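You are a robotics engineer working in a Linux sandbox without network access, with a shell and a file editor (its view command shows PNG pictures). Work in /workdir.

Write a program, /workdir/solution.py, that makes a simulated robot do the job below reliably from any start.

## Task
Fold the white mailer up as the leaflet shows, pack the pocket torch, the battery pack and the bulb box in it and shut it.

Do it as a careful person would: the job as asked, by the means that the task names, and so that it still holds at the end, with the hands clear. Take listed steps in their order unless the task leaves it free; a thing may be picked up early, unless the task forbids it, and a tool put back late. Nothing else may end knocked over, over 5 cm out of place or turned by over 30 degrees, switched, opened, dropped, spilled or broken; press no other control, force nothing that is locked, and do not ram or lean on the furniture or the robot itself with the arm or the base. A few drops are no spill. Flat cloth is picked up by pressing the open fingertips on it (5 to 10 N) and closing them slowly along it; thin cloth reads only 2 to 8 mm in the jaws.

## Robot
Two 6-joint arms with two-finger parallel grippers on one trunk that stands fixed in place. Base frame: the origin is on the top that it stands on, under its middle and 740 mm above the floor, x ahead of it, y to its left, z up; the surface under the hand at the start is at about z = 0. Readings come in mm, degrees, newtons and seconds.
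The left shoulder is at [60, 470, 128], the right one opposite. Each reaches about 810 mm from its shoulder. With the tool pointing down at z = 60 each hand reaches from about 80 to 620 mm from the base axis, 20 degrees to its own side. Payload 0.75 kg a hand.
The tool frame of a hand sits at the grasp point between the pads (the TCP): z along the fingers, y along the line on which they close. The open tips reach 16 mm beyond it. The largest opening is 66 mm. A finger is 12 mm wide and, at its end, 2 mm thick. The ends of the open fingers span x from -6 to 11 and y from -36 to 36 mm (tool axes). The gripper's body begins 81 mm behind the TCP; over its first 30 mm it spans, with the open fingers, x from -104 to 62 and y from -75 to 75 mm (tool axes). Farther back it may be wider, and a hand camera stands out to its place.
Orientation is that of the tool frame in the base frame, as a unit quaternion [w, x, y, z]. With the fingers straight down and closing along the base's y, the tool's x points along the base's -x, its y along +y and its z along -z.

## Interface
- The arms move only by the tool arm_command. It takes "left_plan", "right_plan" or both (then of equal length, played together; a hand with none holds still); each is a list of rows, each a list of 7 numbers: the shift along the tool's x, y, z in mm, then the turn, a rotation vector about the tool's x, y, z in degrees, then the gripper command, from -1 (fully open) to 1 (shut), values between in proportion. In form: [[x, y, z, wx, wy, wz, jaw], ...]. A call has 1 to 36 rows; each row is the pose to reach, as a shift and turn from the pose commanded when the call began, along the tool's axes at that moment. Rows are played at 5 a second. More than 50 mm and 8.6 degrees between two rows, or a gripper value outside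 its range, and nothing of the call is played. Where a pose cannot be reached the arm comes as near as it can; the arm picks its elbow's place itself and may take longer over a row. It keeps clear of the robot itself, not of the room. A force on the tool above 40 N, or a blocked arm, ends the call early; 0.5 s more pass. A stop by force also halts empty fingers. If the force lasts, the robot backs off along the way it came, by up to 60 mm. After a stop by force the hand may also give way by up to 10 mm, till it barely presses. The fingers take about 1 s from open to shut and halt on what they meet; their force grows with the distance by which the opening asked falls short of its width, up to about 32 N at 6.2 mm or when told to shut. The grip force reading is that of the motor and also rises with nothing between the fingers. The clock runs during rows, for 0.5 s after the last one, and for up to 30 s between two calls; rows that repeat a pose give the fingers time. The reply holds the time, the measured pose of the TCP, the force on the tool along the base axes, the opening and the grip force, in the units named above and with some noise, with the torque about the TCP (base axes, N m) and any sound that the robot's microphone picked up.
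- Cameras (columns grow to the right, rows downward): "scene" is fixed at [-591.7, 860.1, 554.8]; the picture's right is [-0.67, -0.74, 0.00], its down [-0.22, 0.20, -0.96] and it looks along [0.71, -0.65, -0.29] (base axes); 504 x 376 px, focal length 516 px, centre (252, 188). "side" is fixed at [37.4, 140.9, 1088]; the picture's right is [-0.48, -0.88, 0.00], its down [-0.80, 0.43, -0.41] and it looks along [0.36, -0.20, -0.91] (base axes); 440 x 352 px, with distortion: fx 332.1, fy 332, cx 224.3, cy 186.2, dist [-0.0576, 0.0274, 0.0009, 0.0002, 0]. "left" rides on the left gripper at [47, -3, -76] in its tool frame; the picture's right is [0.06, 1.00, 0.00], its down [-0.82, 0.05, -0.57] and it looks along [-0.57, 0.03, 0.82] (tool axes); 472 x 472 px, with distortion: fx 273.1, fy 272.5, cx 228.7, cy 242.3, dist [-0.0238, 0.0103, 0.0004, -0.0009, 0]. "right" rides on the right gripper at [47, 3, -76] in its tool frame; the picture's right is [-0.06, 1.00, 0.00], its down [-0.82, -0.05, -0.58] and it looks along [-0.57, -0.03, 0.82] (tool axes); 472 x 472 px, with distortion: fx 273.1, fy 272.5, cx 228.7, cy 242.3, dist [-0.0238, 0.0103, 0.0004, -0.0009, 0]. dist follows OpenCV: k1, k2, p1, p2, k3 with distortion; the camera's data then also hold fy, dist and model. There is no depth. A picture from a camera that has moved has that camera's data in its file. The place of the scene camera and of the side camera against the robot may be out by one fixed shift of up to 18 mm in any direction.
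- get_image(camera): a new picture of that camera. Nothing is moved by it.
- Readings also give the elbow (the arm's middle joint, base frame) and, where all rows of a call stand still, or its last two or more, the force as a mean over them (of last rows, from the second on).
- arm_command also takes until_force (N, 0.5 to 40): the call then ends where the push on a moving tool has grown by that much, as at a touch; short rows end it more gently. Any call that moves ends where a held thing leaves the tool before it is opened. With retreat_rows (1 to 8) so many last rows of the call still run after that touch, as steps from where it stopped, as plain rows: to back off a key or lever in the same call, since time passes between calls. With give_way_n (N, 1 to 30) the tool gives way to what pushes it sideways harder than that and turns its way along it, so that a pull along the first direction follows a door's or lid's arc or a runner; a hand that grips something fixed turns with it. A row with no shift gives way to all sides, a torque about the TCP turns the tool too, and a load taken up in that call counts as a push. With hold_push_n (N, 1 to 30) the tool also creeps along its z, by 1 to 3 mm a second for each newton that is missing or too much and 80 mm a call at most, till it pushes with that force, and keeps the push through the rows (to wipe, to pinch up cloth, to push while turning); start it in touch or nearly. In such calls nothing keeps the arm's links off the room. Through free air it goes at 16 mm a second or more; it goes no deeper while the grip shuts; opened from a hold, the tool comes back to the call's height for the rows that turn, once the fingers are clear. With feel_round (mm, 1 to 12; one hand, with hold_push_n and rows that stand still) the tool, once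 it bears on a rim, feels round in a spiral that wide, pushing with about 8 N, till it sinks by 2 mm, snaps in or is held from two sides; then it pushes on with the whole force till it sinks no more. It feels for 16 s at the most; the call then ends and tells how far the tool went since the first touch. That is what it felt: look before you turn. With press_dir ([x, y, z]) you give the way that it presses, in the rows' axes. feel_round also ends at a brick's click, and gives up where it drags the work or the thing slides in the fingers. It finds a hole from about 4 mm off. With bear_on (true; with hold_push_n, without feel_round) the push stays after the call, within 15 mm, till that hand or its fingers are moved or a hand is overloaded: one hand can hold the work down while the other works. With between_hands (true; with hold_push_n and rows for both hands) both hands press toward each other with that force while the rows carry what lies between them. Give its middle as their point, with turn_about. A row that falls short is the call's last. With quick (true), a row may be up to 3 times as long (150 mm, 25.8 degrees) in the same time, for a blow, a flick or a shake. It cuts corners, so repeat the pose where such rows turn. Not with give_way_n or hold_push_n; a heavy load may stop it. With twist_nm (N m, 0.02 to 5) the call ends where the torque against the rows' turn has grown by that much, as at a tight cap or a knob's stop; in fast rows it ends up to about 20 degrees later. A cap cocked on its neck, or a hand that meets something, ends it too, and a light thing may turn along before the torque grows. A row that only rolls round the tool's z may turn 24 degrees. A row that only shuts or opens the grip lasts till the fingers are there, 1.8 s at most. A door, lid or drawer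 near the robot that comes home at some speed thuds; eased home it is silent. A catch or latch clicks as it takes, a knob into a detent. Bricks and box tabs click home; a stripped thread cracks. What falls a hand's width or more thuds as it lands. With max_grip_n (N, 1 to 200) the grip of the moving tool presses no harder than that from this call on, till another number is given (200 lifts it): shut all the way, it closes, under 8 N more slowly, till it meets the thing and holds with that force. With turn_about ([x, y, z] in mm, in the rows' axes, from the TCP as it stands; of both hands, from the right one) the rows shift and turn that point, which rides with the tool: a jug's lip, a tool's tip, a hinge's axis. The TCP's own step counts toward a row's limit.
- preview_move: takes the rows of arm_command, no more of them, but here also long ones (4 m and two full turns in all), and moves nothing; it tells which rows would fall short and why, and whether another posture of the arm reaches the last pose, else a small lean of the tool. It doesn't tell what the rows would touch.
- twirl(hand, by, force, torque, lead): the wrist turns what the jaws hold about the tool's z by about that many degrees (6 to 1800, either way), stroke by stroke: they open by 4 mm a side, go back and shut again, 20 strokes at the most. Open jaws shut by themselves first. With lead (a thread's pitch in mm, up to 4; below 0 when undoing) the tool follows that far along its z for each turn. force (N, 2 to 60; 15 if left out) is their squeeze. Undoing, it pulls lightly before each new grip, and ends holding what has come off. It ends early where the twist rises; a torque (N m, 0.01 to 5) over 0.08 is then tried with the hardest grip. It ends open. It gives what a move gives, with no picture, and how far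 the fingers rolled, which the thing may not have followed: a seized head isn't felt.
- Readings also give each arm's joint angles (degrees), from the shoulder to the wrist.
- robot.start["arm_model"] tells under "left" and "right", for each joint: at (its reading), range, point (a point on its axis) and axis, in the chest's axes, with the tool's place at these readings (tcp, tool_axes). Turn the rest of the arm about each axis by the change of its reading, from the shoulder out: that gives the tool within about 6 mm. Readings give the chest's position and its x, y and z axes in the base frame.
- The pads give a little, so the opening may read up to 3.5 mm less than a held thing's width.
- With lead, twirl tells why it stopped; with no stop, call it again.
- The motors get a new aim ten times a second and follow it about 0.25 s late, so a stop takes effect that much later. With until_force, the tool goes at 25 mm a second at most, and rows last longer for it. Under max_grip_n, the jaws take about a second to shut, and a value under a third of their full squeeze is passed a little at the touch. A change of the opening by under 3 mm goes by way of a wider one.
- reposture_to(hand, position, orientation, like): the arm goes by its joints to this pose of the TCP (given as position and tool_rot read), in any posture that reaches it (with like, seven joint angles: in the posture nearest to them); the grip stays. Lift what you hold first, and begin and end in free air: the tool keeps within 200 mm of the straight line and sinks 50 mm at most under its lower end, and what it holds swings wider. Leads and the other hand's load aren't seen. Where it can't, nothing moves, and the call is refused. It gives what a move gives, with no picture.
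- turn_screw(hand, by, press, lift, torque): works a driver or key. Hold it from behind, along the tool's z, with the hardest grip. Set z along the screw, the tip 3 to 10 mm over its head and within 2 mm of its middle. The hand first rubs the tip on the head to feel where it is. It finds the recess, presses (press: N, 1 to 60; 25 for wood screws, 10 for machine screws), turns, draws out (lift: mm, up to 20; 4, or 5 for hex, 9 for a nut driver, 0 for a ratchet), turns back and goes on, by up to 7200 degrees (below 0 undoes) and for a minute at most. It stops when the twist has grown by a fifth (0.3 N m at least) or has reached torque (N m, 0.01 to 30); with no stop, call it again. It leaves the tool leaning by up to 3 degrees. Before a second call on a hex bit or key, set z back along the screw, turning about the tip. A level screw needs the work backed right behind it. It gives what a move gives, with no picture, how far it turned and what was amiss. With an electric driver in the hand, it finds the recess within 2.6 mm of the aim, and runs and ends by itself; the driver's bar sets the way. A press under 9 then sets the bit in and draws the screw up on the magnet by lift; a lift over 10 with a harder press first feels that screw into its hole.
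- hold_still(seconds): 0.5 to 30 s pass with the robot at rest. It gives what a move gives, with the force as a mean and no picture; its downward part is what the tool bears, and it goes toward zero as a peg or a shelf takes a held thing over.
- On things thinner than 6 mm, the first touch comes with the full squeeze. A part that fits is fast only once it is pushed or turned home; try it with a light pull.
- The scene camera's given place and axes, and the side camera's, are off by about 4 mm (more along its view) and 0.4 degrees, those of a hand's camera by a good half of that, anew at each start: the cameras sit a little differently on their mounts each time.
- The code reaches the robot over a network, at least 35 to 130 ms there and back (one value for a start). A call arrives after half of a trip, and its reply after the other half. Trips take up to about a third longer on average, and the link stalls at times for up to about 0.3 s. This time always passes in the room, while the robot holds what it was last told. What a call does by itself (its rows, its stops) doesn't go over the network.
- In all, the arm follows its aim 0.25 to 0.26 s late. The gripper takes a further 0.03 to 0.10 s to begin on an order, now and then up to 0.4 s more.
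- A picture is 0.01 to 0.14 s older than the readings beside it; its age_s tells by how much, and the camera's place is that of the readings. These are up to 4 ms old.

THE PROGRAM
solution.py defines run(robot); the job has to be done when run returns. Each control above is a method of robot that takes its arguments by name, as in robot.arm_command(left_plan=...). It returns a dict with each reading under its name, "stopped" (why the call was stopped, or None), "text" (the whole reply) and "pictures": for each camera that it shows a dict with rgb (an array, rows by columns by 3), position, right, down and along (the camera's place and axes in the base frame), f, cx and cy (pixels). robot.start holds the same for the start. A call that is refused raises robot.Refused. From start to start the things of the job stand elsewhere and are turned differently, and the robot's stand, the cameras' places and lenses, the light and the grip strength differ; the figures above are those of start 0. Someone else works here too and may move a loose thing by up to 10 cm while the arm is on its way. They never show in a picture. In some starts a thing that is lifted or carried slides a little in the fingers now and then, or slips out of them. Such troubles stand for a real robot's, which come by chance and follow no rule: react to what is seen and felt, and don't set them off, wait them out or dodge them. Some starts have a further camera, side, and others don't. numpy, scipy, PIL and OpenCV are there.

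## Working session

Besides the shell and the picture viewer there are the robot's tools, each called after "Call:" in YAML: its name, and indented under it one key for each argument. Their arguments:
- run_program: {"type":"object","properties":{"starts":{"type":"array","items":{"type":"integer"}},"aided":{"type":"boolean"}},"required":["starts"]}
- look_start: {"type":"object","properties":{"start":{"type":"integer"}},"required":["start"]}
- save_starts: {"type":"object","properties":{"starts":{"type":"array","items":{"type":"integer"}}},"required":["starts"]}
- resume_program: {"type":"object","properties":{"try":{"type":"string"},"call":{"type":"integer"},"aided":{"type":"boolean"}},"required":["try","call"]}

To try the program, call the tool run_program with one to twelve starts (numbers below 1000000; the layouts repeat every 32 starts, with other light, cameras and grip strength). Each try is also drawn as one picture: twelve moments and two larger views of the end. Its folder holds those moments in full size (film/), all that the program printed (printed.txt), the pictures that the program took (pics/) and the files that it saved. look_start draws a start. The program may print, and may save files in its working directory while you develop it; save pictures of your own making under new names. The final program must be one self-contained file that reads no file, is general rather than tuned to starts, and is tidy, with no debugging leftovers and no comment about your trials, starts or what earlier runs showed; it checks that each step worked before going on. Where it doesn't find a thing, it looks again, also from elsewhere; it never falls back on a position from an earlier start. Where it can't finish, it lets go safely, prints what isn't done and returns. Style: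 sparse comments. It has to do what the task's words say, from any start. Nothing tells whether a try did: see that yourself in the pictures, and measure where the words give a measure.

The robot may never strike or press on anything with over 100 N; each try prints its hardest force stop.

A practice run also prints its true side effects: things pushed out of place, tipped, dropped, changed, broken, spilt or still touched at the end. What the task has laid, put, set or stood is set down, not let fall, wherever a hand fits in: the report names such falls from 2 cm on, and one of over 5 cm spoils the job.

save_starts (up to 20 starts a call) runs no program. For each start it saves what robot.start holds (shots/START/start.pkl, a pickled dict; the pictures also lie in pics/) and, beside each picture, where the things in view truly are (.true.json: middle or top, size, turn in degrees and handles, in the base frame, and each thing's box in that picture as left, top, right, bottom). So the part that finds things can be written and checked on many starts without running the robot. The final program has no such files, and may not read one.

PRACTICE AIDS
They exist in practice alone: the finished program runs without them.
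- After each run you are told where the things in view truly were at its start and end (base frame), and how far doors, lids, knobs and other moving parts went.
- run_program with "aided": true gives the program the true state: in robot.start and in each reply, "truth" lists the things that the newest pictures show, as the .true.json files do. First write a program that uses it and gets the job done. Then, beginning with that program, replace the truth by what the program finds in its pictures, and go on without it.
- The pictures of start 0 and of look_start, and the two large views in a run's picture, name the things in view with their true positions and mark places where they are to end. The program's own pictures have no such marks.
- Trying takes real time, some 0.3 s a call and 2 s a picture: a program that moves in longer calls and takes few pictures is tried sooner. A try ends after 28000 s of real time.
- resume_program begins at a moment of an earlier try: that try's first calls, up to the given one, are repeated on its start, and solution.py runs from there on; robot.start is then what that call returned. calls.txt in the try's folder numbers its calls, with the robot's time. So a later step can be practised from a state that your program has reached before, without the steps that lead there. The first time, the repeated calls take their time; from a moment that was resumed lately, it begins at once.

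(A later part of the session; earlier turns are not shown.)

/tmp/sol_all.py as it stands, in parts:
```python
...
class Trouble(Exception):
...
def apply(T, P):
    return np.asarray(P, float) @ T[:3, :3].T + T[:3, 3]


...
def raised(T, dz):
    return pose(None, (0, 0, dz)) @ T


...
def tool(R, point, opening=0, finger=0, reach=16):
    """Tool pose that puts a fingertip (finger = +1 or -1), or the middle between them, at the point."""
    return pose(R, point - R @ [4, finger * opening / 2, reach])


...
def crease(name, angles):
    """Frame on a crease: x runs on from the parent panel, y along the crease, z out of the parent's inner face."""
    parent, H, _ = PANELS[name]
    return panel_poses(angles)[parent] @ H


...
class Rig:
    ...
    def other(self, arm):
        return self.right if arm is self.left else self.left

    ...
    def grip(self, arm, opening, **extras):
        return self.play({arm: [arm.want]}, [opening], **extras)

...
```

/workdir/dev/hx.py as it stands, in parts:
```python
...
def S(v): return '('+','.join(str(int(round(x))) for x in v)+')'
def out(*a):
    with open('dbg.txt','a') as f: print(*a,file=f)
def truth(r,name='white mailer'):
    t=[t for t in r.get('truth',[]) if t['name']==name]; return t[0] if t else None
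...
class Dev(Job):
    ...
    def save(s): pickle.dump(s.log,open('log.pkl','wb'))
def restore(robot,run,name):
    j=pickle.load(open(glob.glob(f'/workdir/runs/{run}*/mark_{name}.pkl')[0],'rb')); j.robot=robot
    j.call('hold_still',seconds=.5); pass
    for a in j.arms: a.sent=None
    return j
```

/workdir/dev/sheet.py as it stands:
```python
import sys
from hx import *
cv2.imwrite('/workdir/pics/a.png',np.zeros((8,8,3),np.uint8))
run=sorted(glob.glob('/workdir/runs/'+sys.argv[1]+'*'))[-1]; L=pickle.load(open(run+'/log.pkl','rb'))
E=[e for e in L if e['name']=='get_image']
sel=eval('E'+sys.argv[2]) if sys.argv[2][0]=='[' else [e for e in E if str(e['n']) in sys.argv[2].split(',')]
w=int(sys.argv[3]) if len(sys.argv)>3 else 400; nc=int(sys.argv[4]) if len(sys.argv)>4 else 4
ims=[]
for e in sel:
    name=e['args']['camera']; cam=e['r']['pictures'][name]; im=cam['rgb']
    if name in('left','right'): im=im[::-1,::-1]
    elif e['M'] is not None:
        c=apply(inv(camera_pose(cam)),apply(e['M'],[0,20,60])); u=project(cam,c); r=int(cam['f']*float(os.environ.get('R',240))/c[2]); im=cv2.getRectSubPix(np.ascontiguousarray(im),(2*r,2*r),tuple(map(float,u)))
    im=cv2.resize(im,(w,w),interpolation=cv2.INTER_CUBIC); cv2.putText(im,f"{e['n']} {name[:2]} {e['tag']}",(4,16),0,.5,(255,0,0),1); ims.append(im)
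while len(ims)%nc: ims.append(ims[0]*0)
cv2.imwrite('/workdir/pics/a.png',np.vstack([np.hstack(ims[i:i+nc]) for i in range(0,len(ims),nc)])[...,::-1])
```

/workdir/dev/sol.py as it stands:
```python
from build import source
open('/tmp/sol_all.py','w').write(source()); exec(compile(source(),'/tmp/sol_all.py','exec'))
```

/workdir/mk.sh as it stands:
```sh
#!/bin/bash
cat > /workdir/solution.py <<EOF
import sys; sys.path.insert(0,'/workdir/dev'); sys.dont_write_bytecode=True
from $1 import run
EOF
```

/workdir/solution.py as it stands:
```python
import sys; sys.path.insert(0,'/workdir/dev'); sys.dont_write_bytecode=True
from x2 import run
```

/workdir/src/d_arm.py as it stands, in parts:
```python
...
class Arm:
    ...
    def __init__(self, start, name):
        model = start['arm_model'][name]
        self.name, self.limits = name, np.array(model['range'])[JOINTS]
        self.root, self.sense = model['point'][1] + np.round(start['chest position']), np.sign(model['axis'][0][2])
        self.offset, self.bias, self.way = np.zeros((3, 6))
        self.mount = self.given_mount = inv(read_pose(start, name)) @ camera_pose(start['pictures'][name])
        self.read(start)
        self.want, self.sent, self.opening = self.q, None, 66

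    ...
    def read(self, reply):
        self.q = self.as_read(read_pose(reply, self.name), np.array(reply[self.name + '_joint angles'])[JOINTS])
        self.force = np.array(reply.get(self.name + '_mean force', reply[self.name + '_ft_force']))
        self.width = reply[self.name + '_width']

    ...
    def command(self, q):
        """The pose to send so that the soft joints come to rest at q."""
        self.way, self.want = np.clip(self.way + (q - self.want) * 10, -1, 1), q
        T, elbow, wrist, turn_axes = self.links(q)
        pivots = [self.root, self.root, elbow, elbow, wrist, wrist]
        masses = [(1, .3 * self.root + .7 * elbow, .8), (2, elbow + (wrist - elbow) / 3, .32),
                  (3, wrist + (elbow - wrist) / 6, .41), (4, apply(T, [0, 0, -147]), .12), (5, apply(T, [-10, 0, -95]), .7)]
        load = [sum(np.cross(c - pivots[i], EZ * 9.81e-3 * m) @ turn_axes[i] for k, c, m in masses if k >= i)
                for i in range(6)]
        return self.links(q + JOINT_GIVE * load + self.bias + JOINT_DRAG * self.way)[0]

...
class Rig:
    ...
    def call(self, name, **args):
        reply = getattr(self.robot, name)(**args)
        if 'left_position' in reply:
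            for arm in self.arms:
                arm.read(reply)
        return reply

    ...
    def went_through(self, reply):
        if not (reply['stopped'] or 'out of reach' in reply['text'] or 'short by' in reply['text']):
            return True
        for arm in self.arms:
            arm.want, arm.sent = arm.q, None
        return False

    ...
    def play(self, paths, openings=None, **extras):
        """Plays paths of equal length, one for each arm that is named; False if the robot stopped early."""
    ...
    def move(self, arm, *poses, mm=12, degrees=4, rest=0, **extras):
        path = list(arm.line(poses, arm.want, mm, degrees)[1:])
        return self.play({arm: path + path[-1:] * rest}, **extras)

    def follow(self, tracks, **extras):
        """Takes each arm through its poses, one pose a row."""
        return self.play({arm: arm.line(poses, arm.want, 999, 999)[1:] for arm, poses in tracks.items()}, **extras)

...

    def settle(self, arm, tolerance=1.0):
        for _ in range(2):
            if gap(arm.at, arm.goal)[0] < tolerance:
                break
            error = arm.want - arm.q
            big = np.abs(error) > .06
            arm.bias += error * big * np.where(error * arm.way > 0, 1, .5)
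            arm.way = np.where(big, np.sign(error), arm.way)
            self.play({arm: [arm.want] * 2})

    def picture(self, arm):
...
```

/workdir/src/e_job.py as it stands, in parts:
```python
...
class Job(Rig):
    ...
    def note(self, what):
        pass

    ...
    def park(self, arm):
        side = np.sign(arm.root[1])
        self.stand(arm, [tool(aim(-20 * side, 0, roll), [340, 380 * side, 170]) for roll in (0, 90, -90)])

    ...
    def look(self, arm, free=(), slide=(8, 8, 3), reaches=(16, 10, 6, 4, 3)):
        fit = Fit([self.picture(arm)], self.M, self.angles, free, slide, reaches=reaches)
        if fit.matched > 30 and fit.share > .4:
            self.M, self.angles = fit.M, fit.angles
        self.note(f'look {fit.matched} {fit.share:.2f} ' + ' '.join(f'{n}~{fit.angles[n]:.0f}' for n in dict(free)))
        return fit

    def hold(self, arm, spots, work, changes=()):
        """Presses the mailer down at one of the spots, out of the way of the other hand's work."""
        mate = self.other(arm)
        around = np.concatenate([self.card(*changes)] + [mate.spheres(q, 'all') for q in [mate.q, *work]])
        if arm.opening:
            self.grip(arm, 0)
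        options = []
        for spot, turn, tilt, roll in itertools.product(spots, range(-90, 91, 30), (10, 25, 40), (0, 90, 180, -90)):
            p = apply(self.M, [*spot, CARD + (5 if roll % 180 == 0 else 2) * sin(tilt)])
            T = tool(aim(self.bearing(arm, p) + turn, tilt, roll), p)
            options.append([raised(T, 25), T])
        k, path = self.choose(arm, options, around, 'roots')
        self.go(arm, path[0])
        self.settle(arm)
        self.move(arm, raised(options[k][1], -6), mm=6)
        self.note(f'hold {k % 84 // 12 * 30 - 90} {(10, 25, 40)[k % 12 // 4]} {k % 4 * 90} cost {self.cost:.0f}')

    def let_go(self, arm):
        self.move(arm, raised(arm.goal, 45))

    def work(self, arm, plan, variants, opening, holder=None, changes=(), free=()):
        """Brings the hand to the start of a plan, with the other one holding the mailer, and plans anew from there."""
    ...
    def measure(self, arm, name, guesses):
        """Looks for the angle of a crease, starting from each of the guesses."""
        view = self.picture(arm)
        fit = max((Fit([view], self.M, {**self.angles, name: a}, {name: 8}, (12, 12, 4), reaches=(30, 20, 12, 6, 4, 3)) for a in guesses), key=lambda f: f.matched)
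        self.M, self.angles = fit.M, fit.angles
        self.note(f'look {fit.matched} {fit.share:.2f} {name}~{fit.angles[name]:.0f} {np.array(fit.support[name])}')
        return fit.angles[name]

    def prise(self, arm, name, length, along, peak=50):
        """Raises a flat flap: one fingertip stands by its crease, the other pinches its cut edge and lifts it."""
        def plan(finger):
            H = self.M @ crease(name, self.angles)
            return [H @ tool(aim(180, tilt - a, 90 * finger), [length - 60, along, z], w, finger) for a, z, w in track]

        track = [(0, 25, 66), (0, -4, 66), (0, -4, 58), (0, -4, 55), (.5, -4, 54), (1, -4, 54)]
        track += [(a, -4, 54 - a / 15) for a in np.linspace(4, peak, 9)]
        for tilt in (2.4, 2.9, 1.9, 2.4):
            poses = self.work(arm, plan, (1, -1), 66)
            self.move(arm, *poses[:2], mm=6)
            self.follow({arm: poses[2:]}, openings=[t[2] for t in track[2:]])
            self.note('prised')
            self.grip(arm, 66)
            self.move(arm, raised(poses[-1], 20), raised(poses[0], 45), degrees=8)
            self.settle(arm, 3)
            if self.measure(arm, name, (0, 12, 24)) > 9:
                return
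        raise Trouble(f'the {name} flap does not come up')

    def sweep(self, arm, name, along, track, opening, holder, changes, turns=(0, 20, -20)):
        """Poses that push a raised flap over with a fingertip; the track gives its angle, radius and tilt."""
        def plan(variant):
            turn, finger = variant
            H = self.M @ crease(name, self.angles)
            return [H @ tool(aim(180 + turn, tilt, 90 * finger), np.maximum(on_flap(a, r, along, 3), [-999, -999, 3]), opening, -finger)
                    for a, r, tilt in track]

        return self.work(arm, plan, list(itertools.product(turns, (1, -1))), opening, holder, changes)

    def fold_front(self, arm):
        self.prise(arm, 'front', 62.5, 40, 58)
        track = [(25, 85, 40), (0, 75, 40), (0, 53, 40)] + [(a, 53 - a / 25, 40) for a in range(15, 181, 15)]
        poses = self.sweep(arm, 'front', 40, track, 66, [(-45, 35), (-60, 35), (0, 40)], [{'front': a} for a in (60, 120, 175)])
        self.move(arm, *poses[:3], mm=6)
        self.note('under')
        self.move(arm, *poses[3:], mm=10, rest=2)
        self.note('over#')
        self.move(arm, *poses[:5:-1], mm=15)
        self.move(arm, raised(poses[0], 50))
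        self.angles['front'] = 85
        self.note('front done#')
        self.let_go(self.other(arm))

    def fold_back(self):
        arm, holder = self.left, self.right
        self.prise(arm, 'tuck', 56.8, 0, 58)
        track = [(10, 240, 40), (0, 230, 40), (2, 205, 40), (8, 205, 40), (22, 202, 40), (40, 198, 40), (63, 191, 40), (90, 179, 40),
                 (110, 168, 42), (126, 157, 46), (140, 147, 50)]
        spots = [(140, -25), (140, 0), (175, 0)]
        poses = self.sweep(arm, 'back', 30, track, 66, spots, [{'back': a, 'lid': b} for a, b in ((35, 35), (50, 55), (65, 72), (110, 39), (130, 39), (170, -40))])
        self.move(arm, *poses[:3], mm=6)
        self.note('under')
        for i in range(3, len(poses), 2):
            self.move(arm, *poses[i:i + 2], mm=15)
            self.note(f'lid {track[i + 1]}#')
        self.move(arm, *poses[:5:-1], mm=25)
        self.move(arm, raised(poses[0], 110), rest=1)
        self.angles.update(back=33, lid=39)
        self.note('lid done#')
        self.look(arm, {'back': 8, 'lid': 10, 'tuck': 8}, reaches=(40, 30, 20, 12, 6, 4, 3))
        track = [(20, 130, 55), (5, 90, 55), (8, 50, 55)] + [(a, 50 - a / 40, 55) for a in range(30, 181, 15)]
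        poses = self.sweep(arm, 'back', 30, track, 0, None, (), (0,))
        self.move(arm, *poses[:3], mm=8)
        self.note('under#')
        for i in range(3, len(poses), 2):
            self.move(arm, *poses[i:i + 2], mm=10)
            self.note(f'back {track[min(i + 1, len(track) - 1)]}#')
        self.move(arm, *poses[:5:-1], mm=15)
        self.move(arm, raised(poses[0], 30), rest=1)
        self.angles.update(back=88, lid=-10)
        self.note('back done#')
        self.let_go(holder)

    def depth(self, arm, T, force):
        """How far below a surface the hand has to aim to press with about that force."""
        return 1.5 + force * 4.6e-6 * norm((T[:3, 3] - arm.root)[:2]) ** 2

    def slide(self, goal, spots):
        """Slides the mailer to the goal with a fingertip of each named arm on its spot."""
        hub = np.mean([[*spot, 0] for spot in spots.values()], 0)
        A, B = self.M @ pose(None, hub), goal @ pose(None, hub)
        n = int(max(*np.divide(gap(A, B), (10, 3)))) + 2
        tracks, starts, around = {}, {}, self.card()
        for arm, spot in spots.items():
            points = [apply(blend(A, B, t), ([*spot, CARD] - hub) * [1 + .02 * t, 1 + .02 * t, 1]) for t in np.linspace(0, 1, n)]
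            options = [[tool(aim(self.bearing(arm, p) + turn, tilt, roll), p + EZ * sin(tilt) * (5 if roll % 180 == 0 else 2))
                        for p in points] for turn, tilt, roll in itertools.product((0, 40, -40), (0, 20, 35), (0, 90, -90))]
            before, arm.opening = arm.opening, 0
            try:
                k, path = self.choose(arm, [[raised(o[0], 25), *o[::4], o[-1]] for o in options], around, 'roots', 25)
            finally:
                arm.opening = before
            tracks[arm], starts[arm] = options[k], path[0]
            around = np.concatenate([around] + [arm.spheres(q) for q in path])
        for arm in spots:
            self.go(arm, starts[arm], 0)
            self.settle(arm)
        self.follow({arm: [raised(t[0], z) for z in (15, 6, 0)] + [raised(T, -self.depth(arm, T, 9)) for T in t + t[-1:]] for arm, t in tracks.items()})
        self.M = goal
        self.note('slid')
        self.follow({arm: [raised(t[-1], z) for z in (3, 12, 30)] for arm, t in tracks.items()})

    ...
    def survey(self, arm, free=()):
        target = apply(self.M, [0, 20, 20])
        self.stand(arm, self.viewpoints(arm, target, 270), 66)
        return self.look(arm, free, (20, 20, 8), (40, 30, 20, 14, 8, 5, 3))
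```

Call:
resume_program:
  try: "019_start2"
  call: 41
  aided: true

```text
start 2: the program crashed; ended at 140 s after 57 calls; force stops 0; side effects: none; picture: runs/025_start2/film.png
truly, at the start (base frame, mm): white mailer middle [247.0, -228.0, 2.0], turned -22.0 degrees; pocket torch middle [390.0, 185.0, 9.0], turned -54.0 degrees; white mailer inside top [249.0, -225.0, 3.0], turned -22.0 degrees; battery pack middle [231.0, -447.0, 8.0], turned 1.0 degrees; bulb box middle [353.0, -453.0, 8.0], turned 112.0 degrees; white mailer tuck flap middle [340.0, -2.0, 2.0], turned to -0.0 degrees (shut 90.0, open 0.0); white mailer lid middle [311.0, -74.0, 2.0], turned to -0.0 degrees (shut 90.0, open 0.0); white mailer left lid wing middle [218.0, -36.0, 2.0], turned to 0.0 degrees (shut 90.0, open 0.0); white mailer back wall middle [279.0, -150.0, 2.0], turned to -0.0 degrees (shut 90.0, open 0.0); white mailer left back ear middle [179.0, -111.0, 2.0], turned to 0.0 degrees (shut 90.0, open 0.0); white mailer right lid wing middle [403.0, -112.0, 2.0], turned to 0.0 degrees (shut 90.0, open 0.0); white mailer right front ear middle [316.0, -346.0, 2.0], turned to -0.0 degrees (shut 90.0, open 0.0); white mailer right back ear middle [379.0, -193.0, 2.0], turned to 0.0 degrees (shut 90.0, open 0.0); white mailer right inner wall middle [422.0, -300.0, 2.0], turned to 0.0 degrees (shut 90.0, open 0.0); white mailer right wall top middle [391.0, -287.0, 2.0], turned to 0.0 degrees (shut 90.0, open 0.0); white mailer right outer wall middle [358.0, -274.0, 2.0], turned to -0.0 degrees (shut 90.0, open 0.0)
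truly, at the end (base frame, mm): white mailer middle [244.0, -121.0, 2.0], turned 3.0 degrees; pocket torch middle [390.0, 185.0, 9.0], turned -54.0 degrees; white mailer inside top [243.0, -117.0, 3.0], turned 3.0 degrees; battery pack middle [231.0, -447.0, 8.0], turned 1.0 degrees; bulb box middle [353.0, -453.0, 8.0], turned 112.0 degrees; white mailer tuck flap middle [230.0, 124.0, 2.0], turned to 0.3 degrees (shut 90.0, open 0.0); white mailer lid middle [234.0, 45.0, 2.0], turned to -0.0 degrees (shut 90.0, open 0.0); white mailer right lid wing middle [334.0, 51.0, 2.0], turned to 0.2 degrees (shut 90.0, open 0.0); white mailer left lid wing middle [134.0, 39.0, 2.0], turned to 0.1 degrees (shut 90.0, open 0.0); lamp module middle [258.0, 285.0, 8.0], turned -90.0 degrees; white mailer back wall middle [239.0, -37.0, 2.0], turned to -0.0 degrees (shut 90.0, open 0.0); reflector cup middle [328.0, 285.0, 12.0], turned -90.0 degrees; white mailer right back ear middle [347.0, -32.0, 2.0], turned to 0.3 degrees (shut 90.0, open 0.0); white mailer left back ear middle [131.0, -45.0, 2.0], turned to 0.1 degrees (shut 90.0, open 0.0); lamp module middle [258.0, 360.0, 8.0], turned -90.0 degrees; lens disc middle [408.0, 285.0, 9.0], turned -90.0 degrees
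truly, parts that move: white mailer tuck flap turns from 90 (shut) to 0 (open) degrees: -0 at the start, -0.1 to 0.3 on the way, 0.3 at the end; white mailer lid turns from 90 (shut) to 0 (open) degrees: -0 at the start, -0.2 to -0 on the way, -0 at the end; white mailer left lid wing turns from 90 (shut) to 0 (open) degrees: 0 at the start, 0 to 0.1 on the way, 0.1 at the end; white mailer back wall turns from 90 (shut) to 0 (open) degrees: -0 at the start, -0.1 to 0.1 on the way, -0 at the end; white mailer left back ear turns from 90 (shut) to 0 (open) degrees: 0 at the start, 0 to 0.1 on the way, 0.1 at the end; white mailer right lid wing turns from 90 (shut) to 0 (open) degrees: 0 at the start, 0 to 0.2 on the way, 0.2 at the end; white mailer right front ear turns from 90 (shut) to 0 (open) degrees: -0 at the start, -55.9 to 0.1 on the way, -33.1 at the end; white mailer right back ear turns from 90 (shut) to 0 (open) degrees: 0 at the start, 0 to 0.3 on the way, 0.3 at the end
Traceback (most recent call last):
  File "/workdir/dev/x2.py", line 7, in run
    j.fold_back(); j.park(L); j.survey(R,{'back':10,'lid':15}); j.mark('back')
    ~~~~~~~~~~~^^
  File "/tmp/sol_all.py", line 810, in fold_back
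    self.prise(arm, 'tuck', 56.8, 0, 58)
    ~~~~~~~~~~^^^^^^^^^^^^^^^^^^^^^^^^^^
  File "/tmp/sol_all.py", line 773, in prise
    poses = self.work(arm, plan, (1, -1), 66)
  File "/tmp/sol_all.py", line 746, in work
    k, path = self.choose(arm, [plan(v) for v in variants], np.zeros((0, 4)) if holder else None)
              ~~~~~~~~~~~^^^^^^^^^^^^^^^^^^^^^^^^^^^^^^^^^^^^^^^^^^^^^^^^^^^^^^^^^^^^^^^^^^^^^^^^
  File "/tmp/sol_all.py", line 516, in choose
    raise Trouble(f'the {arm.name} hand has no way to work at {np.round(options[0][-1][:3, 3])}')
sol.Trouble: the left hand has no way to work at [226.  92.  27.]
```

```bash
cd /workdir; cat runs/025*/dbg.txt; python3 dev/sheet.py 025 '[-20:]' 280 5
```

```text
 42 work ((0, 245), (-108, -80)): M(2,2,-1)
 49 slid: M(4,-7,-4) r(-111,-81,2) e(-2,2,4) F(-4,-6,12)
 54 look 418 1.00 : M(2,2,0)
 54 work -1 cost 26: M(2,2,0)
 59 look 140 0.93 : M(2,2,0)
 61 prised: front=56 M(6,10,0) r(43,-64,31) e(3,5,12) F(1,-1,14)
 64 look 110 0.93 front~23 [1 2]: front=23 M(3,0,0)
 64 work (20, 1) cost 3: M(3,0,0)
 68 hold 0 25 270 cost 3: M(4,0,0) l(-43,33,3) e(2,-2,5) F(-1,0,5)
 71 look 224 0.91 : M(2,2,1)
 72 under: M(2,2,1) r(30,-81,26) e(-1,1,1) F(-5,-3,1)
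 74 over: front=156 fe+=-56 fe-=-56 M(7,13,8) r(34,22,43) e(3,4,17) F(-4,-14,28)
 77 front done: front=80 fe+=-33 fe-=-33 M(7,13,8) r(31,-106,106) e(0,1,0) F(3,3,-1)
MARK front 79 clock [113.5]
 79 work -1 cost 28: M(7,13,8)
 84 look 1 0.01 : M(7,13,8)
 86 prised: M(13,2,8) l(2,228,25) e(2,0,7) F(-1,7,7)
 89 look 66 1.00 tuck~-1 [38 38]: M(1,1,-1)
 89 work -1 cost 27: M(1,1,-1)
 93 look 69 0.96 : M(0,1,-1)
 95 prised: M(1,-6,-1) l(2,227,25) e(2,-1,7) F(-1,7,7)
 98 look 67 0.99 tuck~-0 [43 44]: M(0,1,-1)
```

View /workdir/pics/a.png

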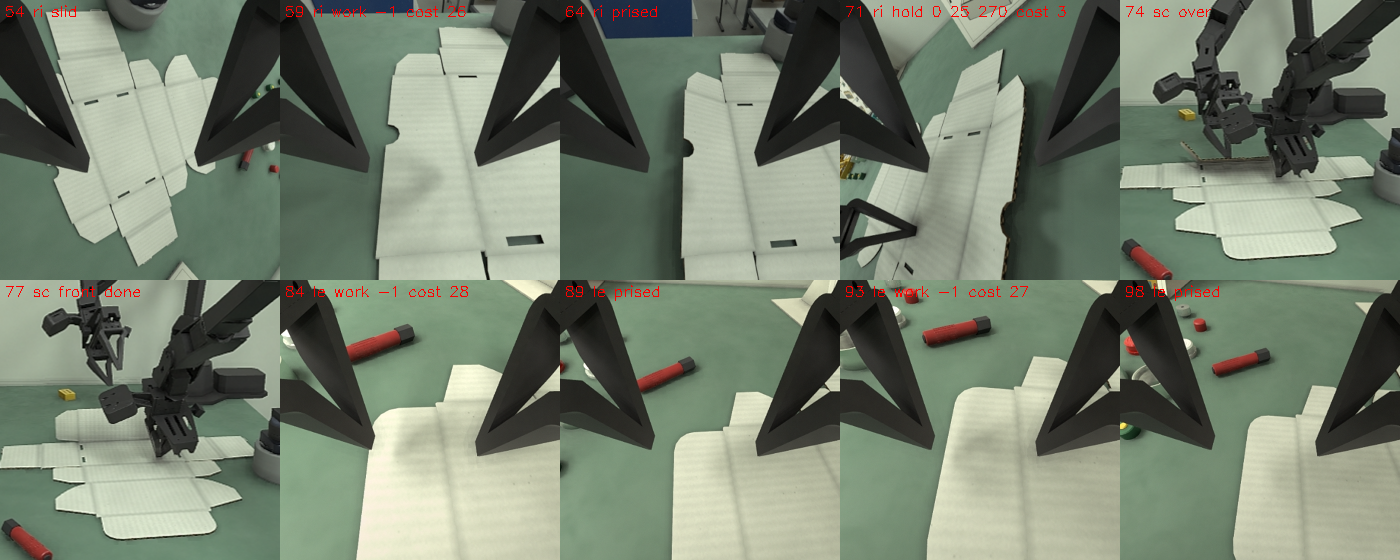

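```bash
cd /workdir; python3 - <<'E'
p='src/d_arm.py'; s=open(p).read()
s=s.replace("self.want, self.sent, self.opening = self.q, None, 66","self.want, self.sent, self.opening, self.press = self.q, None, 66, 0")
s=s.replace('"""The pose to send so that the soft joints come to rest at q."""','"""The pose to send so that the soft joints come to rest at q, pressing down as told."""')
s=s.replace("(5, apply(T, [-10, 0, -95]), .7)]","(5, apply(T, [-10, 0, -95]), .7),\n                  (5, apply(T, [4, 0, 16]), -self.press / 9.81)]")
s=s.replace("arm.want, arm.sent = arm.q, None","arm.want, arm.sent, arm.press = arm.q, None, 0")
s=s.replace("""    def settle(self""","""    def bear(self, force, *arms):
        for arm in arms:
            arm.press = force
        return self.play({arm: [arm.want] for arm in arms})

    def settle(self""")
open(p,'w').write(s)
p='src/e_job.py'; s=open(p).read()
s=s.replace("self.move(arm, raised(options[k][1], -6), mm=6)","self.move(arm, raised(options[k][1], -1), mm=6)\n        self.bear(14, arm)")
s=s.replace("""    def let_go(self, arm):
""","""    def let_go(self, arm):
        arm.press = 0
""")
a=s.index("    def depth(self"); b=s.index("    def slide(self"); s=s[:a]+s[b:]
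a=s.index("        self.follow({arm: [raised(t[0], z) for z in (15"); b=s.index("        self.M = goal")
s=s[:a]+"""        self.follow({arm: [raised(t[0], z) for z in (15, 6, -1)] for arm, t in tracks.items()})
        self.bear(8, *spots)
        self.follow({arm: [raised(T, -1) for T in t + t[-1:]] for arm, t in tracks.items()})
        for arm in spots:
            arm.press = 0
"""+s[b:]
open(p,'w').write(s)
p='dev/hx.py'; s=open(p).read()
s=s.replace("for a in j.arms: a.sent=None","for a in j.arms: a.sent=None; a.press=getattr(a,'press',0)")
s=s.replace("    j.call('hold_still',seconds=.5); pass\n","    j.call('hold_still',seconds=.5)\n")
open(p,'w').write(s)
E
cat > dev/x3.py <<'E'
from hx import *
def run(robot):
    j=restore(robot,'019','placed'); L,R=j.arms; j.quiet=('work','look')
    try:
        j.park(R)
        for press in (14,7):
          for tilt in (2.3,1.8,1.3,.8,.3):
            def plan(finger):
                H = j.M @ crease('tuck', j.angles)
                return [H @ tool(aim(180, t, 90 * finger), [-4, 0, z], w, finger) for t, z, w in track]
            track = [(tilt, 25, 66), (tilt, .5, 66), (tilt, .5, 60),(tilt, .5, 57)] + [(-a, .5, 57) for a in (0,3,6,10)]
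            poses = j.work(L, plan, (1, -1), 66)
            def rep():
                r=j.log[-1]['r']; return f" | w{L.width} g{r['left_gripper_force']} F{S(L.force[1:])} {np.ravel([apply(inv(j.M)@L.at,[4,s*L.width/2,16])[1:] for s in (1,-1)])} M{apply(inv(j.M),truth(r)['centre'])[1]:.0f}"
            j.move(L, *poses[:2], mm=6); j.bear(press,L); o=rep()
            j.follow({L: poses[2:4]+poses[3:4]*2}, openings=[60,55,54,54]); o+=rep()
            j.follow({L: poses[4:]}, openings=[54,54,53,53]); j.picture(L); out(press,tilt,o,'w',L.width,'tuck',j.ta['tuck'])
            j.follow({L: [poses[4]]*3}, openings=[66]*3); j.let_go(L); j.look(L,slide=(12,12,4),reaches=(30,20,12,6,4,3))
    finally: j.save()
E
./mk.sh x3
```

```text
(no output)
```

Call:
resume_program:
  try: "019_start2"
  call: 41
  aided: true

```text
start 2: the program ran to its end; ended at 210 s after 126 calls; force stops 0; side effects: none; picture: runs/026_start2/film.png
truly, at the start (base frame, mm): white mailer middle [247.0, -228.0, 2.0], turned -22.0 degrees; pocket torch middle [390.0, 185.0, 9.0], turned -54.0 degrees; white mailer inside top [249.0, -225.0, 3.0], turned -22.0 degrees; battery pack middle [231.0, -447.0, 8.0], turned 1.0 degrees; bulb box middle [353.0, -453.0, 8.0], turned 112.0 degrees; white mailer tuck flap middle [340.0, -2.0, 2.0], turned to -0.0 degrees (shut 90.0, open 0.0); white mailer lid middle [311.0, -74.0, 2.0], turned to -0.0 degrees (shut 90.0, open 0.0); white mailer left lid wing middle [218.0, -36.0, 2.0], turned to 0.0 degrees (shut 90.0, open 0.0); white mailer back wall middle [279.0, -150.0, 2.0], turned to -0.0 degrees (shut 90.0, open 0.0); white mailer left back ear middle [179.0, -111.0, 2.0], turned to 0.0 degrees (shut 90.0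, open 0.0); white mailer right lid wing middle [403.0, -112.0, 2.0], turned to 0.0 degrees (shut 90.0, open 0.0); white mailer right front ear middle [316.0, -346.0, 2.0], turned to -0.0 degrees (shut 90.0, open 0.0); white mailer right back ear middle [379.0, -193.0, 2.0], turned to 0.0 degrees (shut 90.0, open 0.0); white mailer right inner wall middle [422.0, -300.0, 2.0], turned to 0.0 degrees (shut 90.0, open 0.0); white mailer right wall top middle [391.0, -287.0, 2.0], turned to 0.0 degrees (shut 90.0, open 0.0); white mailer right outer wall middle [358.0, -274.0, 2.0], turned to -0.0 degrees (shut 90.0, open 0.0)
truly, at the end (base frame, mm): white mailer middle [232.0, -210.0, 2.0], turned -10.0 degrees; pocket torch middle [390.0, 185.0, 9.0], turned -54.0 degrees; battery pack middle [231.0, -447.0, 8.0], turned 1.0 degrees; bulb box middle [353.0, -453.0, 8.0], turned 112.0 degrees; white mailer tuck flap middle [273.0, 31.0, 2.0], turned to 0.4 degrees (shut 90.0, open 0.0); white mailer lid middle [260.0, -46.0, 2.0], turned to -0.0 degrees (shut 90.0, open 0.0); white mailer right lid wing middle [359.0, -63.0, 2.0], turned to 0.5 degrees (shut 90.0, open 0.0); white mailer left lid wing middle [161.0, -30.0, 2.0], turned to 0.6 degrees (shut 90.0, open 0.0); white mailer back wall middle [246.0, -127.0, 2.0], turned to -0.0 degrees (shut 90.0, open 0.0); white mailer right front ear middle [325.0, -310.0, 2.0], turned to 0.1 degrees (shut 90.0, open 0.0); white mailer right back ear middle [353.0, -147.0, 2.0], turned to 0.0 degrees (shut 90.0, open 0.0); white mailer left back ear middle [140.0, -111.0, 2.0], turned to 0.1 degrees (shut 90.0, open 0.0); white mailer right wall top middle [385.0, -236.0, 2.0], turned to 0.0 degrees (shut 90.0, open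 0.0); white mailer right outer wall middle [351.0, -230.0, 2.0], turned to 0.0 degrees (shut 90.0, open 0.0); white mailer front wall middle [218.0, -293.0, 2.0], turned to 0.0 degrees (shut 90.0, open 0.0); white mailer right inner wall middle [419.0, -242.0, 2.0], turned to 0.0 degrees (shut 90.0, open 0.0)
truly, parts that move: white mailer tuck flap turns from 90 (shut) to 0 (open) degrees: -0 at the start, -0 to 13.4 on the way, 0.4 at the end; white mailer lid turns from 90 (shut) to 0 (open) degrees: -0 at the start, -0.1 to -0 on the way, -0 at the end; white mailer left lid wing turns from 90 (shut) to 0 (open) degrees: 0 at the start, 0 to 0.6 on the way, 0.6 at the end; white mailer back wall turns from 90 (shut) to 0 (open) degrees: -0 at the start, -0.1 to -0 on the way, -0 at the end; white mailer left back ear turns from 90 (shut) to 0 (open) degrees: 0 at the start, 0 to 0.1 on the way, 0.1 at the end; white mailer right lid wing turns from 90 (shut) to 0 (open) degrees: 0 at the start, 0 to 0.5 on the way, 0.5 at the end; white mailer right front ear turns from 90 (shut) to 0 (open) degrees: -0 at the start, -0 to 0.1 on the way, 0.1 at the end; white mailer right back ear turns from 90 (shut) to 0 (open) degrees: 0 at the start, 0 to 0 on the way, 0 at the end
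```

```bash
cd /workdir; cat runs/026*/dbg.txt
```

```text
14 2.3  | w65.6 g0.1 F(0,16) [280.    1.1 214.4   3.9] M1 | w58.9 g11.1 F(9,14) [274.    2.2 215.2   4.3] M1 w 58.4 tuck 13.4
14 1.8  | w65.7 g0.0 F(2,14) [277.8   1.8 212.2   4.1] M1 | w59.8 g13.7 F(8,15) [272.4   2.  212.6   3.9] M0 w 52.2 tuck 0.1
14 1.3  | w65.7 g0.1 F(1,16) [278.7   2.2 213.    4. ] M1 | w59.8 g13.4 F(6,15) [273.2   2.6 213.4   3.8] M1 w 52.2 tuck 0.9
14 0.8  | w65.9 g0.1 F(0,13) [279.4   2.8 213.5   3.9] M2 | w59.0 g12.0 F(7,12) [274.1   3.2 215.1   4. ] M2 w 58.4 tuck 12.7
14 0.3  | w65.1 g0.0 F(0,15) [279.3   3.3 214.2   3.9] M1 | w59.4 g12.8 F(8,13) [272.9   3.7 213.5   4. ] M1 w 53.6 tuck 0.5
7 2.3  | w65.8 g0.1 F(-3,14) [278.1   1.3 212.4   4.1] M2 | w56.9 g6.5 F(8,9) [270.6   1.6 213.7   3.9] M-2 w 56.4 tuck 13.2
7 1.8  | w65.6 g0.0 F(2,10) [277.8   1.2 212.3   3.9] M1 | w57.1 g6.5 F(8,8) [271.7   1.9 214.7   3.8] M-1 w 57.0 tuck 12.9
7 1.3  | w65.7 g0.0 F(2,11) [278.3   1.9 212.6   3.8] M1 | w57.6 g8.3 F(6,9) [271.5   2.5 213.9   4. ] M-1 w 57.5 tuck 12.4
7 0.8  | w65.8 g0.0 F(2,11) [278.7   2.5 213.    3.9] M1 | w57.5 g8.8 F(8,10) [271.3   2.9 213.9   3.9] M-1 w 53.7 tuck 0.5
7 0.3  | w65.0 g0.1 F(-2,12) [279.3   3.4 214.3   3.8] M2 | w57.1 g6.2 F(9,7) [272.4   3.6 215.3   3.9] M-0 w 53.0 tuck 0.4
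```

```bash
cd /workdir; cat > dev/x3.py <<'E'
from hx import *
def run(robot):
    j=restore(robot,'019','placed'); L,R=j.arms; j.quiet=('work','look')
    try:
        j.park(R)
        for press,g in ((8,3),(8,5)):
          for tilt in (2.8,2.3,1.8,1.3,.8):
            def plan(finger):
                H = j.M @ crease('tuck', j.angles)
                return [H @ tool(aim(180, t, 90 * finger), [-4, 0, z], w, finger) for t, z, w in track]
            track = [(tilt, 25, 66), (tilt, .5, 66), (tilt, .5, 63),(tilt, .5, 60)] + [(-a, .5, 60) for a in (0,3,6,10)]
            poses = j.work(L, plan, (1, -1), 66)
            def rep():
                r=j.log[-1]['r']; return f" | w{L.width} g{r['left_gripper_force']} F{S(L.force[1:])} {np.ravel([apply(inv(j.M)@L.at,[4,s*L.width/2,16])[1:] for s in (1,-1)])} M{apply(inv(j.M),truth(r)['centre'])[1]:.0f}"
            j.move(L, *poses[:2], mm=6); j.bear(press,L); o=rep()
            j.follow({L: poses[2:4]+poses[3:4]*3}, openings=[45]*5,max_grip_n=g); o+=rep()
            j.follow({L: poses[4:]}, openings=[45]*4); w=L.width; j.picture(L); out(press,g,tilt,o,'w',w,'tuck',j.ta['tuck'])
            j.follow({L: [poses[4]]*3}, openings=[66]*3); j.let_go(L); j.look(L,slide=(12,12,4),reaches=(30,20,12,6,4,3))
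    finally: j.save()
E
./mk.sh x3
```

```text
(no output)
```

Call:
resume_program:
  try: "019_start2"
  call: 41
  aided: true

```text
start 2: the program ran to its end; ended at 194 s after 129 calls; force stops 0; side effects: none; picture: runs/027_start2/film.png
truly, at the start (base frame, mm): white mailer middle [247.0, -228.0, 2.0], turned -22.0 degrees; pocket torch middle [390.0, 185.0, 9.0], turned -54.0 degrees; white mailer inside top [249.0, -225.0, 3.0], turned -22.0 degrees; battery pack middle [231.0, -447.0, 8.0], turned 1.0 degrees; bulb box middle [353.0, -453.0, 8.0], turned 112.0 degrees; white mailer tuck flap middle [340.0, -2.0, 2.0], turned to -0.0 degrees (shut 90.0, open 0.0); white mailer lid middle [311.0, -74.0, 2.0], turned to -0.0 degrees (shut 90.0, open 0.0); white mailer left lid wing middle [218.0, -36.0, 2.0], turned to 0.0 degrees (shut 90.0, open 0.0); white mailer back wall middle [279.0, -150.0, 2.0], turned to -0.0 degrees (shut 90.0, open 0.0); white mailer left back ear middle [179.0, -111.0, 2.0], turned to 0.0 degrees (shut 90.0, open 0.0); white mailer right lid wing middle [403.0, -112.0, 2.0], turned to 0.0 degrees (shut 90.0, open 0.0); white mailer right front ear middle [316.0, -346.0, 2.0], turned to -0.0 degrees (shut 90.0, open 0.0); white mailer right back ear middle [379.0, -193.0, 2.0], turned to 0.0 degrees (shut 90.0, open 0.0); white mailer right inner wall middle [422.0, -300.0, 2.0], turned to 0.0 degrees (shut 90.0, open 0.0); white mailer right wall top middle [391.0, -287.0, 2.0], turned to 0.0 degrees (shut 90.0, open 0.0); white mailer right outer wall middle [358.0, -274.0, 2.0], turned to -0.0 degrees (shut 90.0, open 0.0)
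truly, at the end (base frame, mm): white mailer middle [236.0, -179.0, 2.0], turned -9.0 degrees; pocket torch middle [390.0, 185.0, 9.0], turned -54.0 degrees; battery pack middle [231.0, -447.0, 8.0], turned 1.0 degrees; bulb box middle [353.0, -453.0, 8.0], turned 112.0 degrees; white mailer tuck flap middle [276.0, 63.0, 2.0], turned to 0.7 degrees (shut 90.0, open 0.0); white mailer lid middle [263.0, -15.0, 2.0], turned to 0.0 degrees (shut 90.0, open 0.0); white mailer right lid wing middle [362.0, -31.0, 2.0], turned to 0.2 degrees (shut 90.0, open 0.0); white mailer left lid wing middle [165.0, 1.0, 2.0], turned to 0.1 degrees (shut 90.0, open 0.0); white mailer back wall middle [250.0, -96.0, 2.0], turned to -0.0 degrees (shut 90.0, open 0.0); white mailer right back ear middle [356.0, -115.0, 2.0], turned to 0.1 degrees (shut 90.0, open 0.0); white mailer left back ear middle [143.0, -80.0, 2.0], turned to 0.1 degrees (shut 90.0, open 0.0); white mailer right front ear middle [329.0, -278.0, 2.0], turned to 0.0 degrees (shut 90.0, open 0.0); lamp module middle [258.0, 285.0, 8.0], turned -90.0 degrees; reflector cup middle [328.0, 285.0, 12.0], turned -90.0 degrees; white mailer front wall middle [222.0, -262.0, 2.0], turned to 0.0 degrees (shut 90.0, open 0.0); white mailer right wall top middle [389.0, -205.0, 2.0], turned to 0.0 degrees (shut 90.0, open 0.0)
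truly, parts that move: white mailer tuck flap turns from 90 (shut) to 0 (open) degrees: -0 at the start, -0 to 13.6 on the way, 0.7 at the end; white mailer lid turns from 90 (shut) to 0 (open) degrees: -0 at the start, -0 to -0 on the way, 0 at the end; white mailer left lid wing turns from 90 (shut) to 0 (open) degrees: 0 at the start, 0 to 0.1 on the way, 0.1 at the end; white mailer back wall turns from 90 (shut) to 0 (open) degrees: -0 at the start, -0 to -0 on the way, -0 at the end; white mailer left back ear turns from 90 (shut) to 0 (open) degrees: 0 at the start, 0 to 0.1 on the way, 0.1 at the end; white mailer right lid wing turns from 90 (shut) to 0 (open) degrees: 0 at the start, 0 to 0.2 on the way, 0.2 at the end; white mailer right front ear turns from 90 (shut) to 0 (open) degrees: -0 at the start, -0 to -0 on the way, 0 at the end; white mailer right back ear turns from 90 (shut) to 0 (open) degrees: 0 at the start, 0 to 0.1 on the way, 0.1 at the end
```

```bash
cd /workdir; cat runs/027*/dbg.txt
```

```text
8 3 2.8  | w65.9 g0.0 F(0,14) [280.8   1.2 215.    4.5] M2 | w55.9 g2.3 F(8,10) [272.9   1.3 217.    4. ] M1 w 45.9 tuck 0.1
8 3 2.3  | w65.2 g0.0 F(0,9) [278.1   1.4 213.    4.5] M1 | w59.3 g2.9 F(8,10) [273.3   1.5 214.1   3.9] M1 w 47.0 tuck 0.1
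8 3 1.8  | w65.9 g0.0 F(2,10) [278.1   1.7 212.3   4. ] M1 | w61.7 g2.0 F(8,9) [274.5   2.2 212.9   4.3] M2 w 49.2 tuck 0.1
8 3 1.3  | w65.8 g0.1 F(3,10) [279.4   2.3 213.7   4.1] M1 | w59.9 g2.6 F(6,11) [274.1   2.7 214.3   4. ] M1 w 46.3 tuck 1.2
8 3 0.8  | w65.7 g0.0 F(2,11) [279.    2.8 213.3   4.1] M2 | w59.8 g2.6 F(8,9) [274.    3.2 214.2   3.9] M2 w 47.6 tuck 0.1
8 5 2.8  | w65.9 g0.2 F(-1,15) [279.    1.4 213.2   4.7] M1 | w57.2 g6.5 F(8,11) [272.6   1.3 215.5   3.9] M1 w 57.1 tuck 12.6
8 5 2.3  | w65.8 g0.0 F(-1,12) [277.6   1.2 211.9   4. ] M2 | w61.9 g7.2 F(7,8) [274.3   1.3 212.4   3.9] M2 w 61.3 tuck 13.6
8 5 1.8  | w66.0 g0.0 F(2,11) [279.1   1.8 213.1   4.2] M1 | w60.5 g6.1 F(7,10) [273.5   2.2 213.    3.8] M1 w 59.8 tuck 13.1
8 5 1.3  | w66.0 g0.1 F(2,10) [279.9   1.9 214.    4. ] M1 | w59.8 g5.6 F(7,8) [273.5   2.5 213.8   4. ] M1 w 59.5 tuck 0.0
8 5 0.8  | w65.3 g0.2 F(-1,13) [278.    2.4 212.7   4. ] M1 | w61.0 g3.1 F(7,8) [274.3   2.5 213.4   3.9] M2 w 46.0 tuck 0.7
```

```bash
cd /workdir; python3 - <<'E'
p='src/e_job.py'; s=open(p).read()
a=s.index("    def prise(self"); b=s.index("    def sweep(self")
s=s[:a]+'''    def prise(self, arm, name, length, along, peak=55):
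        """Raises a flat flap: one fingertip stands by its crease, the other pinches its cut edge and lifts it."""
        def plan(finger):
            H = self.M @ crease(name, self.angles)
            return [H @ tool(aim(180, tilt - a, 90 * finger), [length - 61, along, z], w, finger) for a, z, w in track]

        track = [(0, 25, 66), (0, .5, 66), (0, .5, 63), *[(a, .5, 60) for a in (0, 0, 0, 0, 0, 2, 5, 8, *np.linspace(12, peak, 9))]]
        for tilt in (2.4, 2.9, 2, 2.6, 3.2):
            poses = self.work(arm, plan, (1, -1), 66)
            self.move(arm, *poses[:2], mm=6)
            self.bear(8, arm)
            self.follow({arm: poses[2:]}, openings=[45] * len(poses), max_grip_n=6)
            self.note(f'prised {arm.width}')
            self.grip(arm, 66, max_grip_n=200)
            arm.press = 0
            self.move(arm, raised(poses[-1], 20), raised(poses[0], 45), degrees=8)
            self.settle(arm, 3)
            if self.measure(arm, name, (0, 12, 24)) > 12:
                return
        raise Trouble(f'the {name} flap does not come up')

'''+s[b:]
s=s.replace("self.prise(arm, 'front', 62.5, 40, 58)","self.prise(arm, 'front', 62.5, 40)").replace("56.8, 0, 58)","56.8, 0)")
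s=s.replace("""[(a, 53 - a / 25, 40) for a in range(15, 181, 15)]""","""[(a, 53 - a / 25, 40) for a in range(15, 166, 15)]""")
s=s.replace("""        self.note('over#')
""","""        self.note('over#')
        self.call('hold_still', seconds=10)
        self.note('dwelt#')
""")
s=s.replace("""        self.angles['front'] = 85
        self.note('front done#')
        self.let_go(self.other(arm))
""","""        self.angles.update({'front': 78, 'front ear+': -28, 'front ear-': -28})
        self.note('front done#')
        self.let_go(self.other(arm))
        self.park(self.other(arm))
        self.survey(arm, {'front': 8, 'front ear+': 10, 'front ear-': 10})
""")
s=s.replace("[(a, 50 - a / 40, 55) for a in range(30, 181, 15)]","[(a, 50 - a / 40, 55) for a in range(30, 166, 15)]")
s=s.replace("track = [(20, 130, 55), (5, 90, 55), (8, 50, 55)]","track = [(25, 130, 52), (10, 90, 52), (17, 52, 52)]")
s=s.replace("self.angles.update(back=88, lid=-10)","self.angles.update({'back': 78, 'lid': 0, 'back ear+': -28, 'back ear-': -28})")
open(p,'w').write(s)
p='dev/fk.py'; s=open(p).read()
open(p,'w').write(s)
E
./mk.sh x2; cd dev; python3 fk.py x2 2 'back (,lid (' | grep -E 'work|hold|close|Trou|time'
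```

```text
 42 work ((0, 245), (-108, -80)):
 54 work -1 cost 5:
 62 work (20, 1) cost 3:
 65 hold 0 25 270 cost 3: l(-45,35,3) e(0,0,0) F(0,-1,-3)
 81 work -1 cost 4:
 89 work (-20, -1) cost 3:
 93 hold 90 25 90 cost 2: r(175,0,3) e(0,0,0) F(0,-3,-1)
108 work (0, -1) cost 27:
time 123 cpu 1
```

Call:
resume_program:
  try: "019_start2"
  call: 41
  aided: true

```text
start 2: the program ran to its end; ended at 220 s after 116 calls; force stops 0; side effects: none; picture: runs/028_start2/film.png
truly, at the start (base frame, mm): white mailer middle [247.0, -228.0, 2.0], turned -22.0 degrees; pocket torch middle [390.0, 185.0, 9.0], turned -54.0 degrees; white mailer inside top [249.0, -225.0, 3.0], turned -22.0 degrees; battery pack middle [231.0, -447.0, 8.0], turned 1.0 degrees; bulb box middle [353.0, -453.0, 8.0], turned 112.0 degrees; white mailer tuck flap middle [340.0, -2.0, 2.0], turned to -0.0 degrees (shut 90.0, open 0.0); white mailer lid middle [311.0, -74.0, 2.0], turned to -0.0 degrees (shut 90.0, open 0.0); white mailer left lid wing middle [218.0, -36.0, 2.0], turned to 0.0 degrees (shut 90.0, open 0.0); white mailer back wall middle [279.0, -150.0, 2.0], turned to -0.0 degrees (shut 90.0, open 0.0); white mailer left back ear middle [179.0, -111.0, 2.0], turned to 0.0 degrees (shut 90.0, open 0.0); white mailer right lid wing middle [403.0, -112.0, 2.0], turned to 0.0 degrees (shut 90.0, open 0.0); white mailer right front ear middle [316.0, -346.0, 2.0], turned to -0.0 degrees (shut 90.0, open 0.0); white mailer right back ear middle [379.0, -193.0, 2.0], turned to 0.0 degrees (shut 90.0, open 0.0); white mailer right inner wall middle [422.0, -300.0, 2.0], turned to 0.0 degrees (shut 90.0, open 0.0); white mailer right wall top middle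 [391.0, -287.0, 2.0], turned to 0.0 degrees (shut 90.0, open 0.0); white mailer right outer wall middle [358.0, -274.0, 2.0], turned to -0.0 degrees (shut 90.0, open 0.0)
truly, at the end (base frame, mm): white mailer middle [248.0, -169.0, 2.0], turned 19.0 degrees; pocket torch middle [390.0, 185.0, 9.0], turned -54.0 degrees; white mailer inside top [247.0, -165.0, 3.0], turned 19.0 degrees; battery pack middle [231.0, -447.0, 8.0], turned 1.0 degrees; bulb box middle [353.0, -453.0, 8.0], turned 112.0 degrees; white mailer tuck flap middle [203.0, -37.0, 156.0], turned to 27.4 degrees (shut 90.0, open 0.0); white mailer lid middle [207.0, -50.0, 81.0], turned to 39.4 degrees (shut 90.0, open 0.0); white mailer left lid wing middle [113.0, -83.0, 81.0], turned to 0.1 degrees (shut 90.0, open 0.0); white mailer right lid wing middle [302.0, -18.0, 81.0], turned to 0.1 degrees (shut 90.0, open 0.0); reflector cup middle [328.0, 360.0, 12.0], turned -90.0 degrees; white mailer back wall middle [222.0, -93.0, 17.0], turned to 29.9 degrees (shut 90.0, open 0.0); reflector cup middle [328.0, 435.0, 12.0], turned -90.0 degrees; lens disc middle [408.0, 360.0, 9.0], turned -90.0 degrees; lens disc middle [408.0, 435.0, 9.0], turned -90.0 degrees; lamp module middle [258.0, 360.0, 8.0], turned -90.0 degrees; reflector cup middle [328.0, 285.0, 12.0], turned -90.0 degrees
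truly, parts that move: white mailer tuck flap turns from 90 (shut) to 0 (open) degrees: -0 at the start, -0 to 61.2 on the way, 27.4 at the end; white mailer lid turns from 90 (shut) to 0 (open) degrees: -0 at the start, -0.1 to 86 on the way, 39.4 at the end; white mailer left lid wing turns from 90 (shut) to 0 (open) degrees: 0 at the start, 0 to 0.1 on the way, 0.1 at the end; white mailer back wall turns from 90 (shut) to 0 (open) degrees: -0 at the start, -0.1 to 62.4 on the way, 29.9 at the end; white mailer left back ear turns from 90 (shut) to 0 (open) degrees: 0 at the start, 0 to 0.1 on the way, 0.1 at the end; white mailer right lid wing turns from 90 (shut) to 0 (open) degrees: 0 at the start, 0 to 0.1 on the way, 0.1 at the end; white mailer right front ear turns from 90 (shut) to 0 (open) degrees: -0 at the start, -29.8 to 0.1 on the way, -13.7 at the end; white mailer right back ear turns from 90 (shut) to 0 (open) degrees: 0 at the start, -0.3 to 0.1 on the way, -0.3 at the end
```

```bash
cd /workdir; cat runs/028*/dbg.txt; python3 dev/sheet.py 028 '[-20:]' 280 5
```

```text
 42 work ((0, 245), (-108, -80)): M(2,2,-1)
 51 slid: M(4,-10,-5) r(-111,-84,2) e(-2,-1,0) F(-4,-6,9)
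 56 look 402 0.99 : M(3,2,0)
 56 work -1 cost 5: M(3,2,0)
 61 look 142 0.94 : M(2,2,0)
 64 prised 60.3: front=54 M(3,4,0) r(41,-70,28) e(0,2,2) F(-1,-5,8)
 67 look 128 0.95 front~22 [2 3]: front=22 M(3,1,0)
 67 work (20, 1) cost 3: M(3,1,0)
 72 hold 0 25 270 cost 3: M(3,1,0) l(-59,34,3) e(1,-1,0) F(1,-1,14)
 77 look 207 0.90 : M(1,2,0)
 78 under: M(1,2,0) r(32,-82,26) e(0,0,1) F(-3,-3,2)
 80 over: front=146 fe+=-23 fe-=-23 M(6,13,7) r(34,18,48) e(2,2,10) F(-5,-12,17)
 82 dwelt: front=148 fe+=-30 fe-=-30 M(6,13,7) r(34,19,47) e(2,4,9) F(-3,-8,13)
 85 front done: front=88 fe+=-14 fe-=-14 M(6,13,7) r(32,-106,106) e(1,1,1) F(3,3,-1)
 89 look 355 0.92 front~78 front ear+~-28 front ear-~-28: M(3,1,0)
MARK front 90 clock [132.1]
 90 work -1 cost 5: M(3,1,0)
 95 look 70 0.97 : M(0,1,0)
 98 prised 45.9: tuck=10 M(0,2,0) l(0,230,23) e(0,-1,-2) F(-1,9,2)
101 look 74 0.99 tuck~9 [43 44]: M(1,2,0)
101 work -1 cost 1: M(1,2,0)
104 look 69 0.99 : M(-1,2,0)
107 prised 53.0: tuck=61 M(0,-2,0) l(1,230,26) e(1,-1,1) F(-2,9,6)
110 look 72 0.97 tuck~26 [42 44]: tuck=27 M(1,1,0)
110 work (-20, -1) cost 3: M(1,1,0)
116 hold 90 25 90 cost 3: M(1,1,0) r(175,1,4) e(0,1,1) F(0,0,15)
119 look 349 0.87 : M(0,1,0)
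120 under: M(0,1,0) l(-39,236,26) e(-1,2,-1) F(-3,4,2)
122 lid (22, 202, 40): back=9 lid=7 tuck=32 M(0,1,0) t1 l(-38,218,94) e(0,1,-1) F(1,1,-3)
124 lid (63, 191, 40): back=38 lid=24 tuck=43 M(0,1,0) l(-39,120,189) e(0,2,-2) F(-2,6,0)
126 lid (110, 168, 42): back=62 lid=57 tuck=39 M(0,1,0) l(-39,-24,185) e(-1,1,2) F(-3,10,-2)
128 lid (140, 147, 50): lid=86 tuck=37 M(0,1,0) l(-39,-78,129) e(-1,0,5) F(1,0,2)
131 lid done: back=30 lid=42 tuck=28 M(0,1,0) l(-40,265,171) e(-1,0,0) F(3,-6,1)
132 look 148 0.71 back~31 lid~42 tuck~26: M(2,1,0)
132 work (0, -1) cost 27: M(2,1,0)
137 look 0 0.00 : M(2,1,0)
139 under: back=32 lid=45 M(2,1,0) l(-30,103,15) e(0,0,2) F(-2,5,1)
141 back (45, 48.875, 55): back=42 lid=43 M(2,1,0) t1 l(-29,92,32) e(1,3,-2) F(0,2,-5)
143 back (75, 48.125, 55): back=57 o+=2 M(2,-8,3) t3 l(-31,70,47) e(-1,2,0) F(-3,9,1)
145 back (105, 47.375, 55): back=60 M(4,-25,8) t4 l(-32,45,47) e(-2,2,-1) F(-2,8,3)
147 back (135, 46.625, 55): lid=41 M(8,-42,14) t2 l(-35,23,37) e(-5,1,0) F(-3,7,3)
149 back (165, 45.875, 55): back=56 o+=-0 M(11,-53,17) l(-32,10,17) e(-2,1,1) F(-2,8,4)
152 back done: back=30 lid=39 M(11,-53,17) l(-29,170,85) e(1,-1,1) F(2,-6,-2)
157 look 28 0.08 back~86 lid~3: M(10,-54,17)
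MARK back 157 clock [220.0]
```

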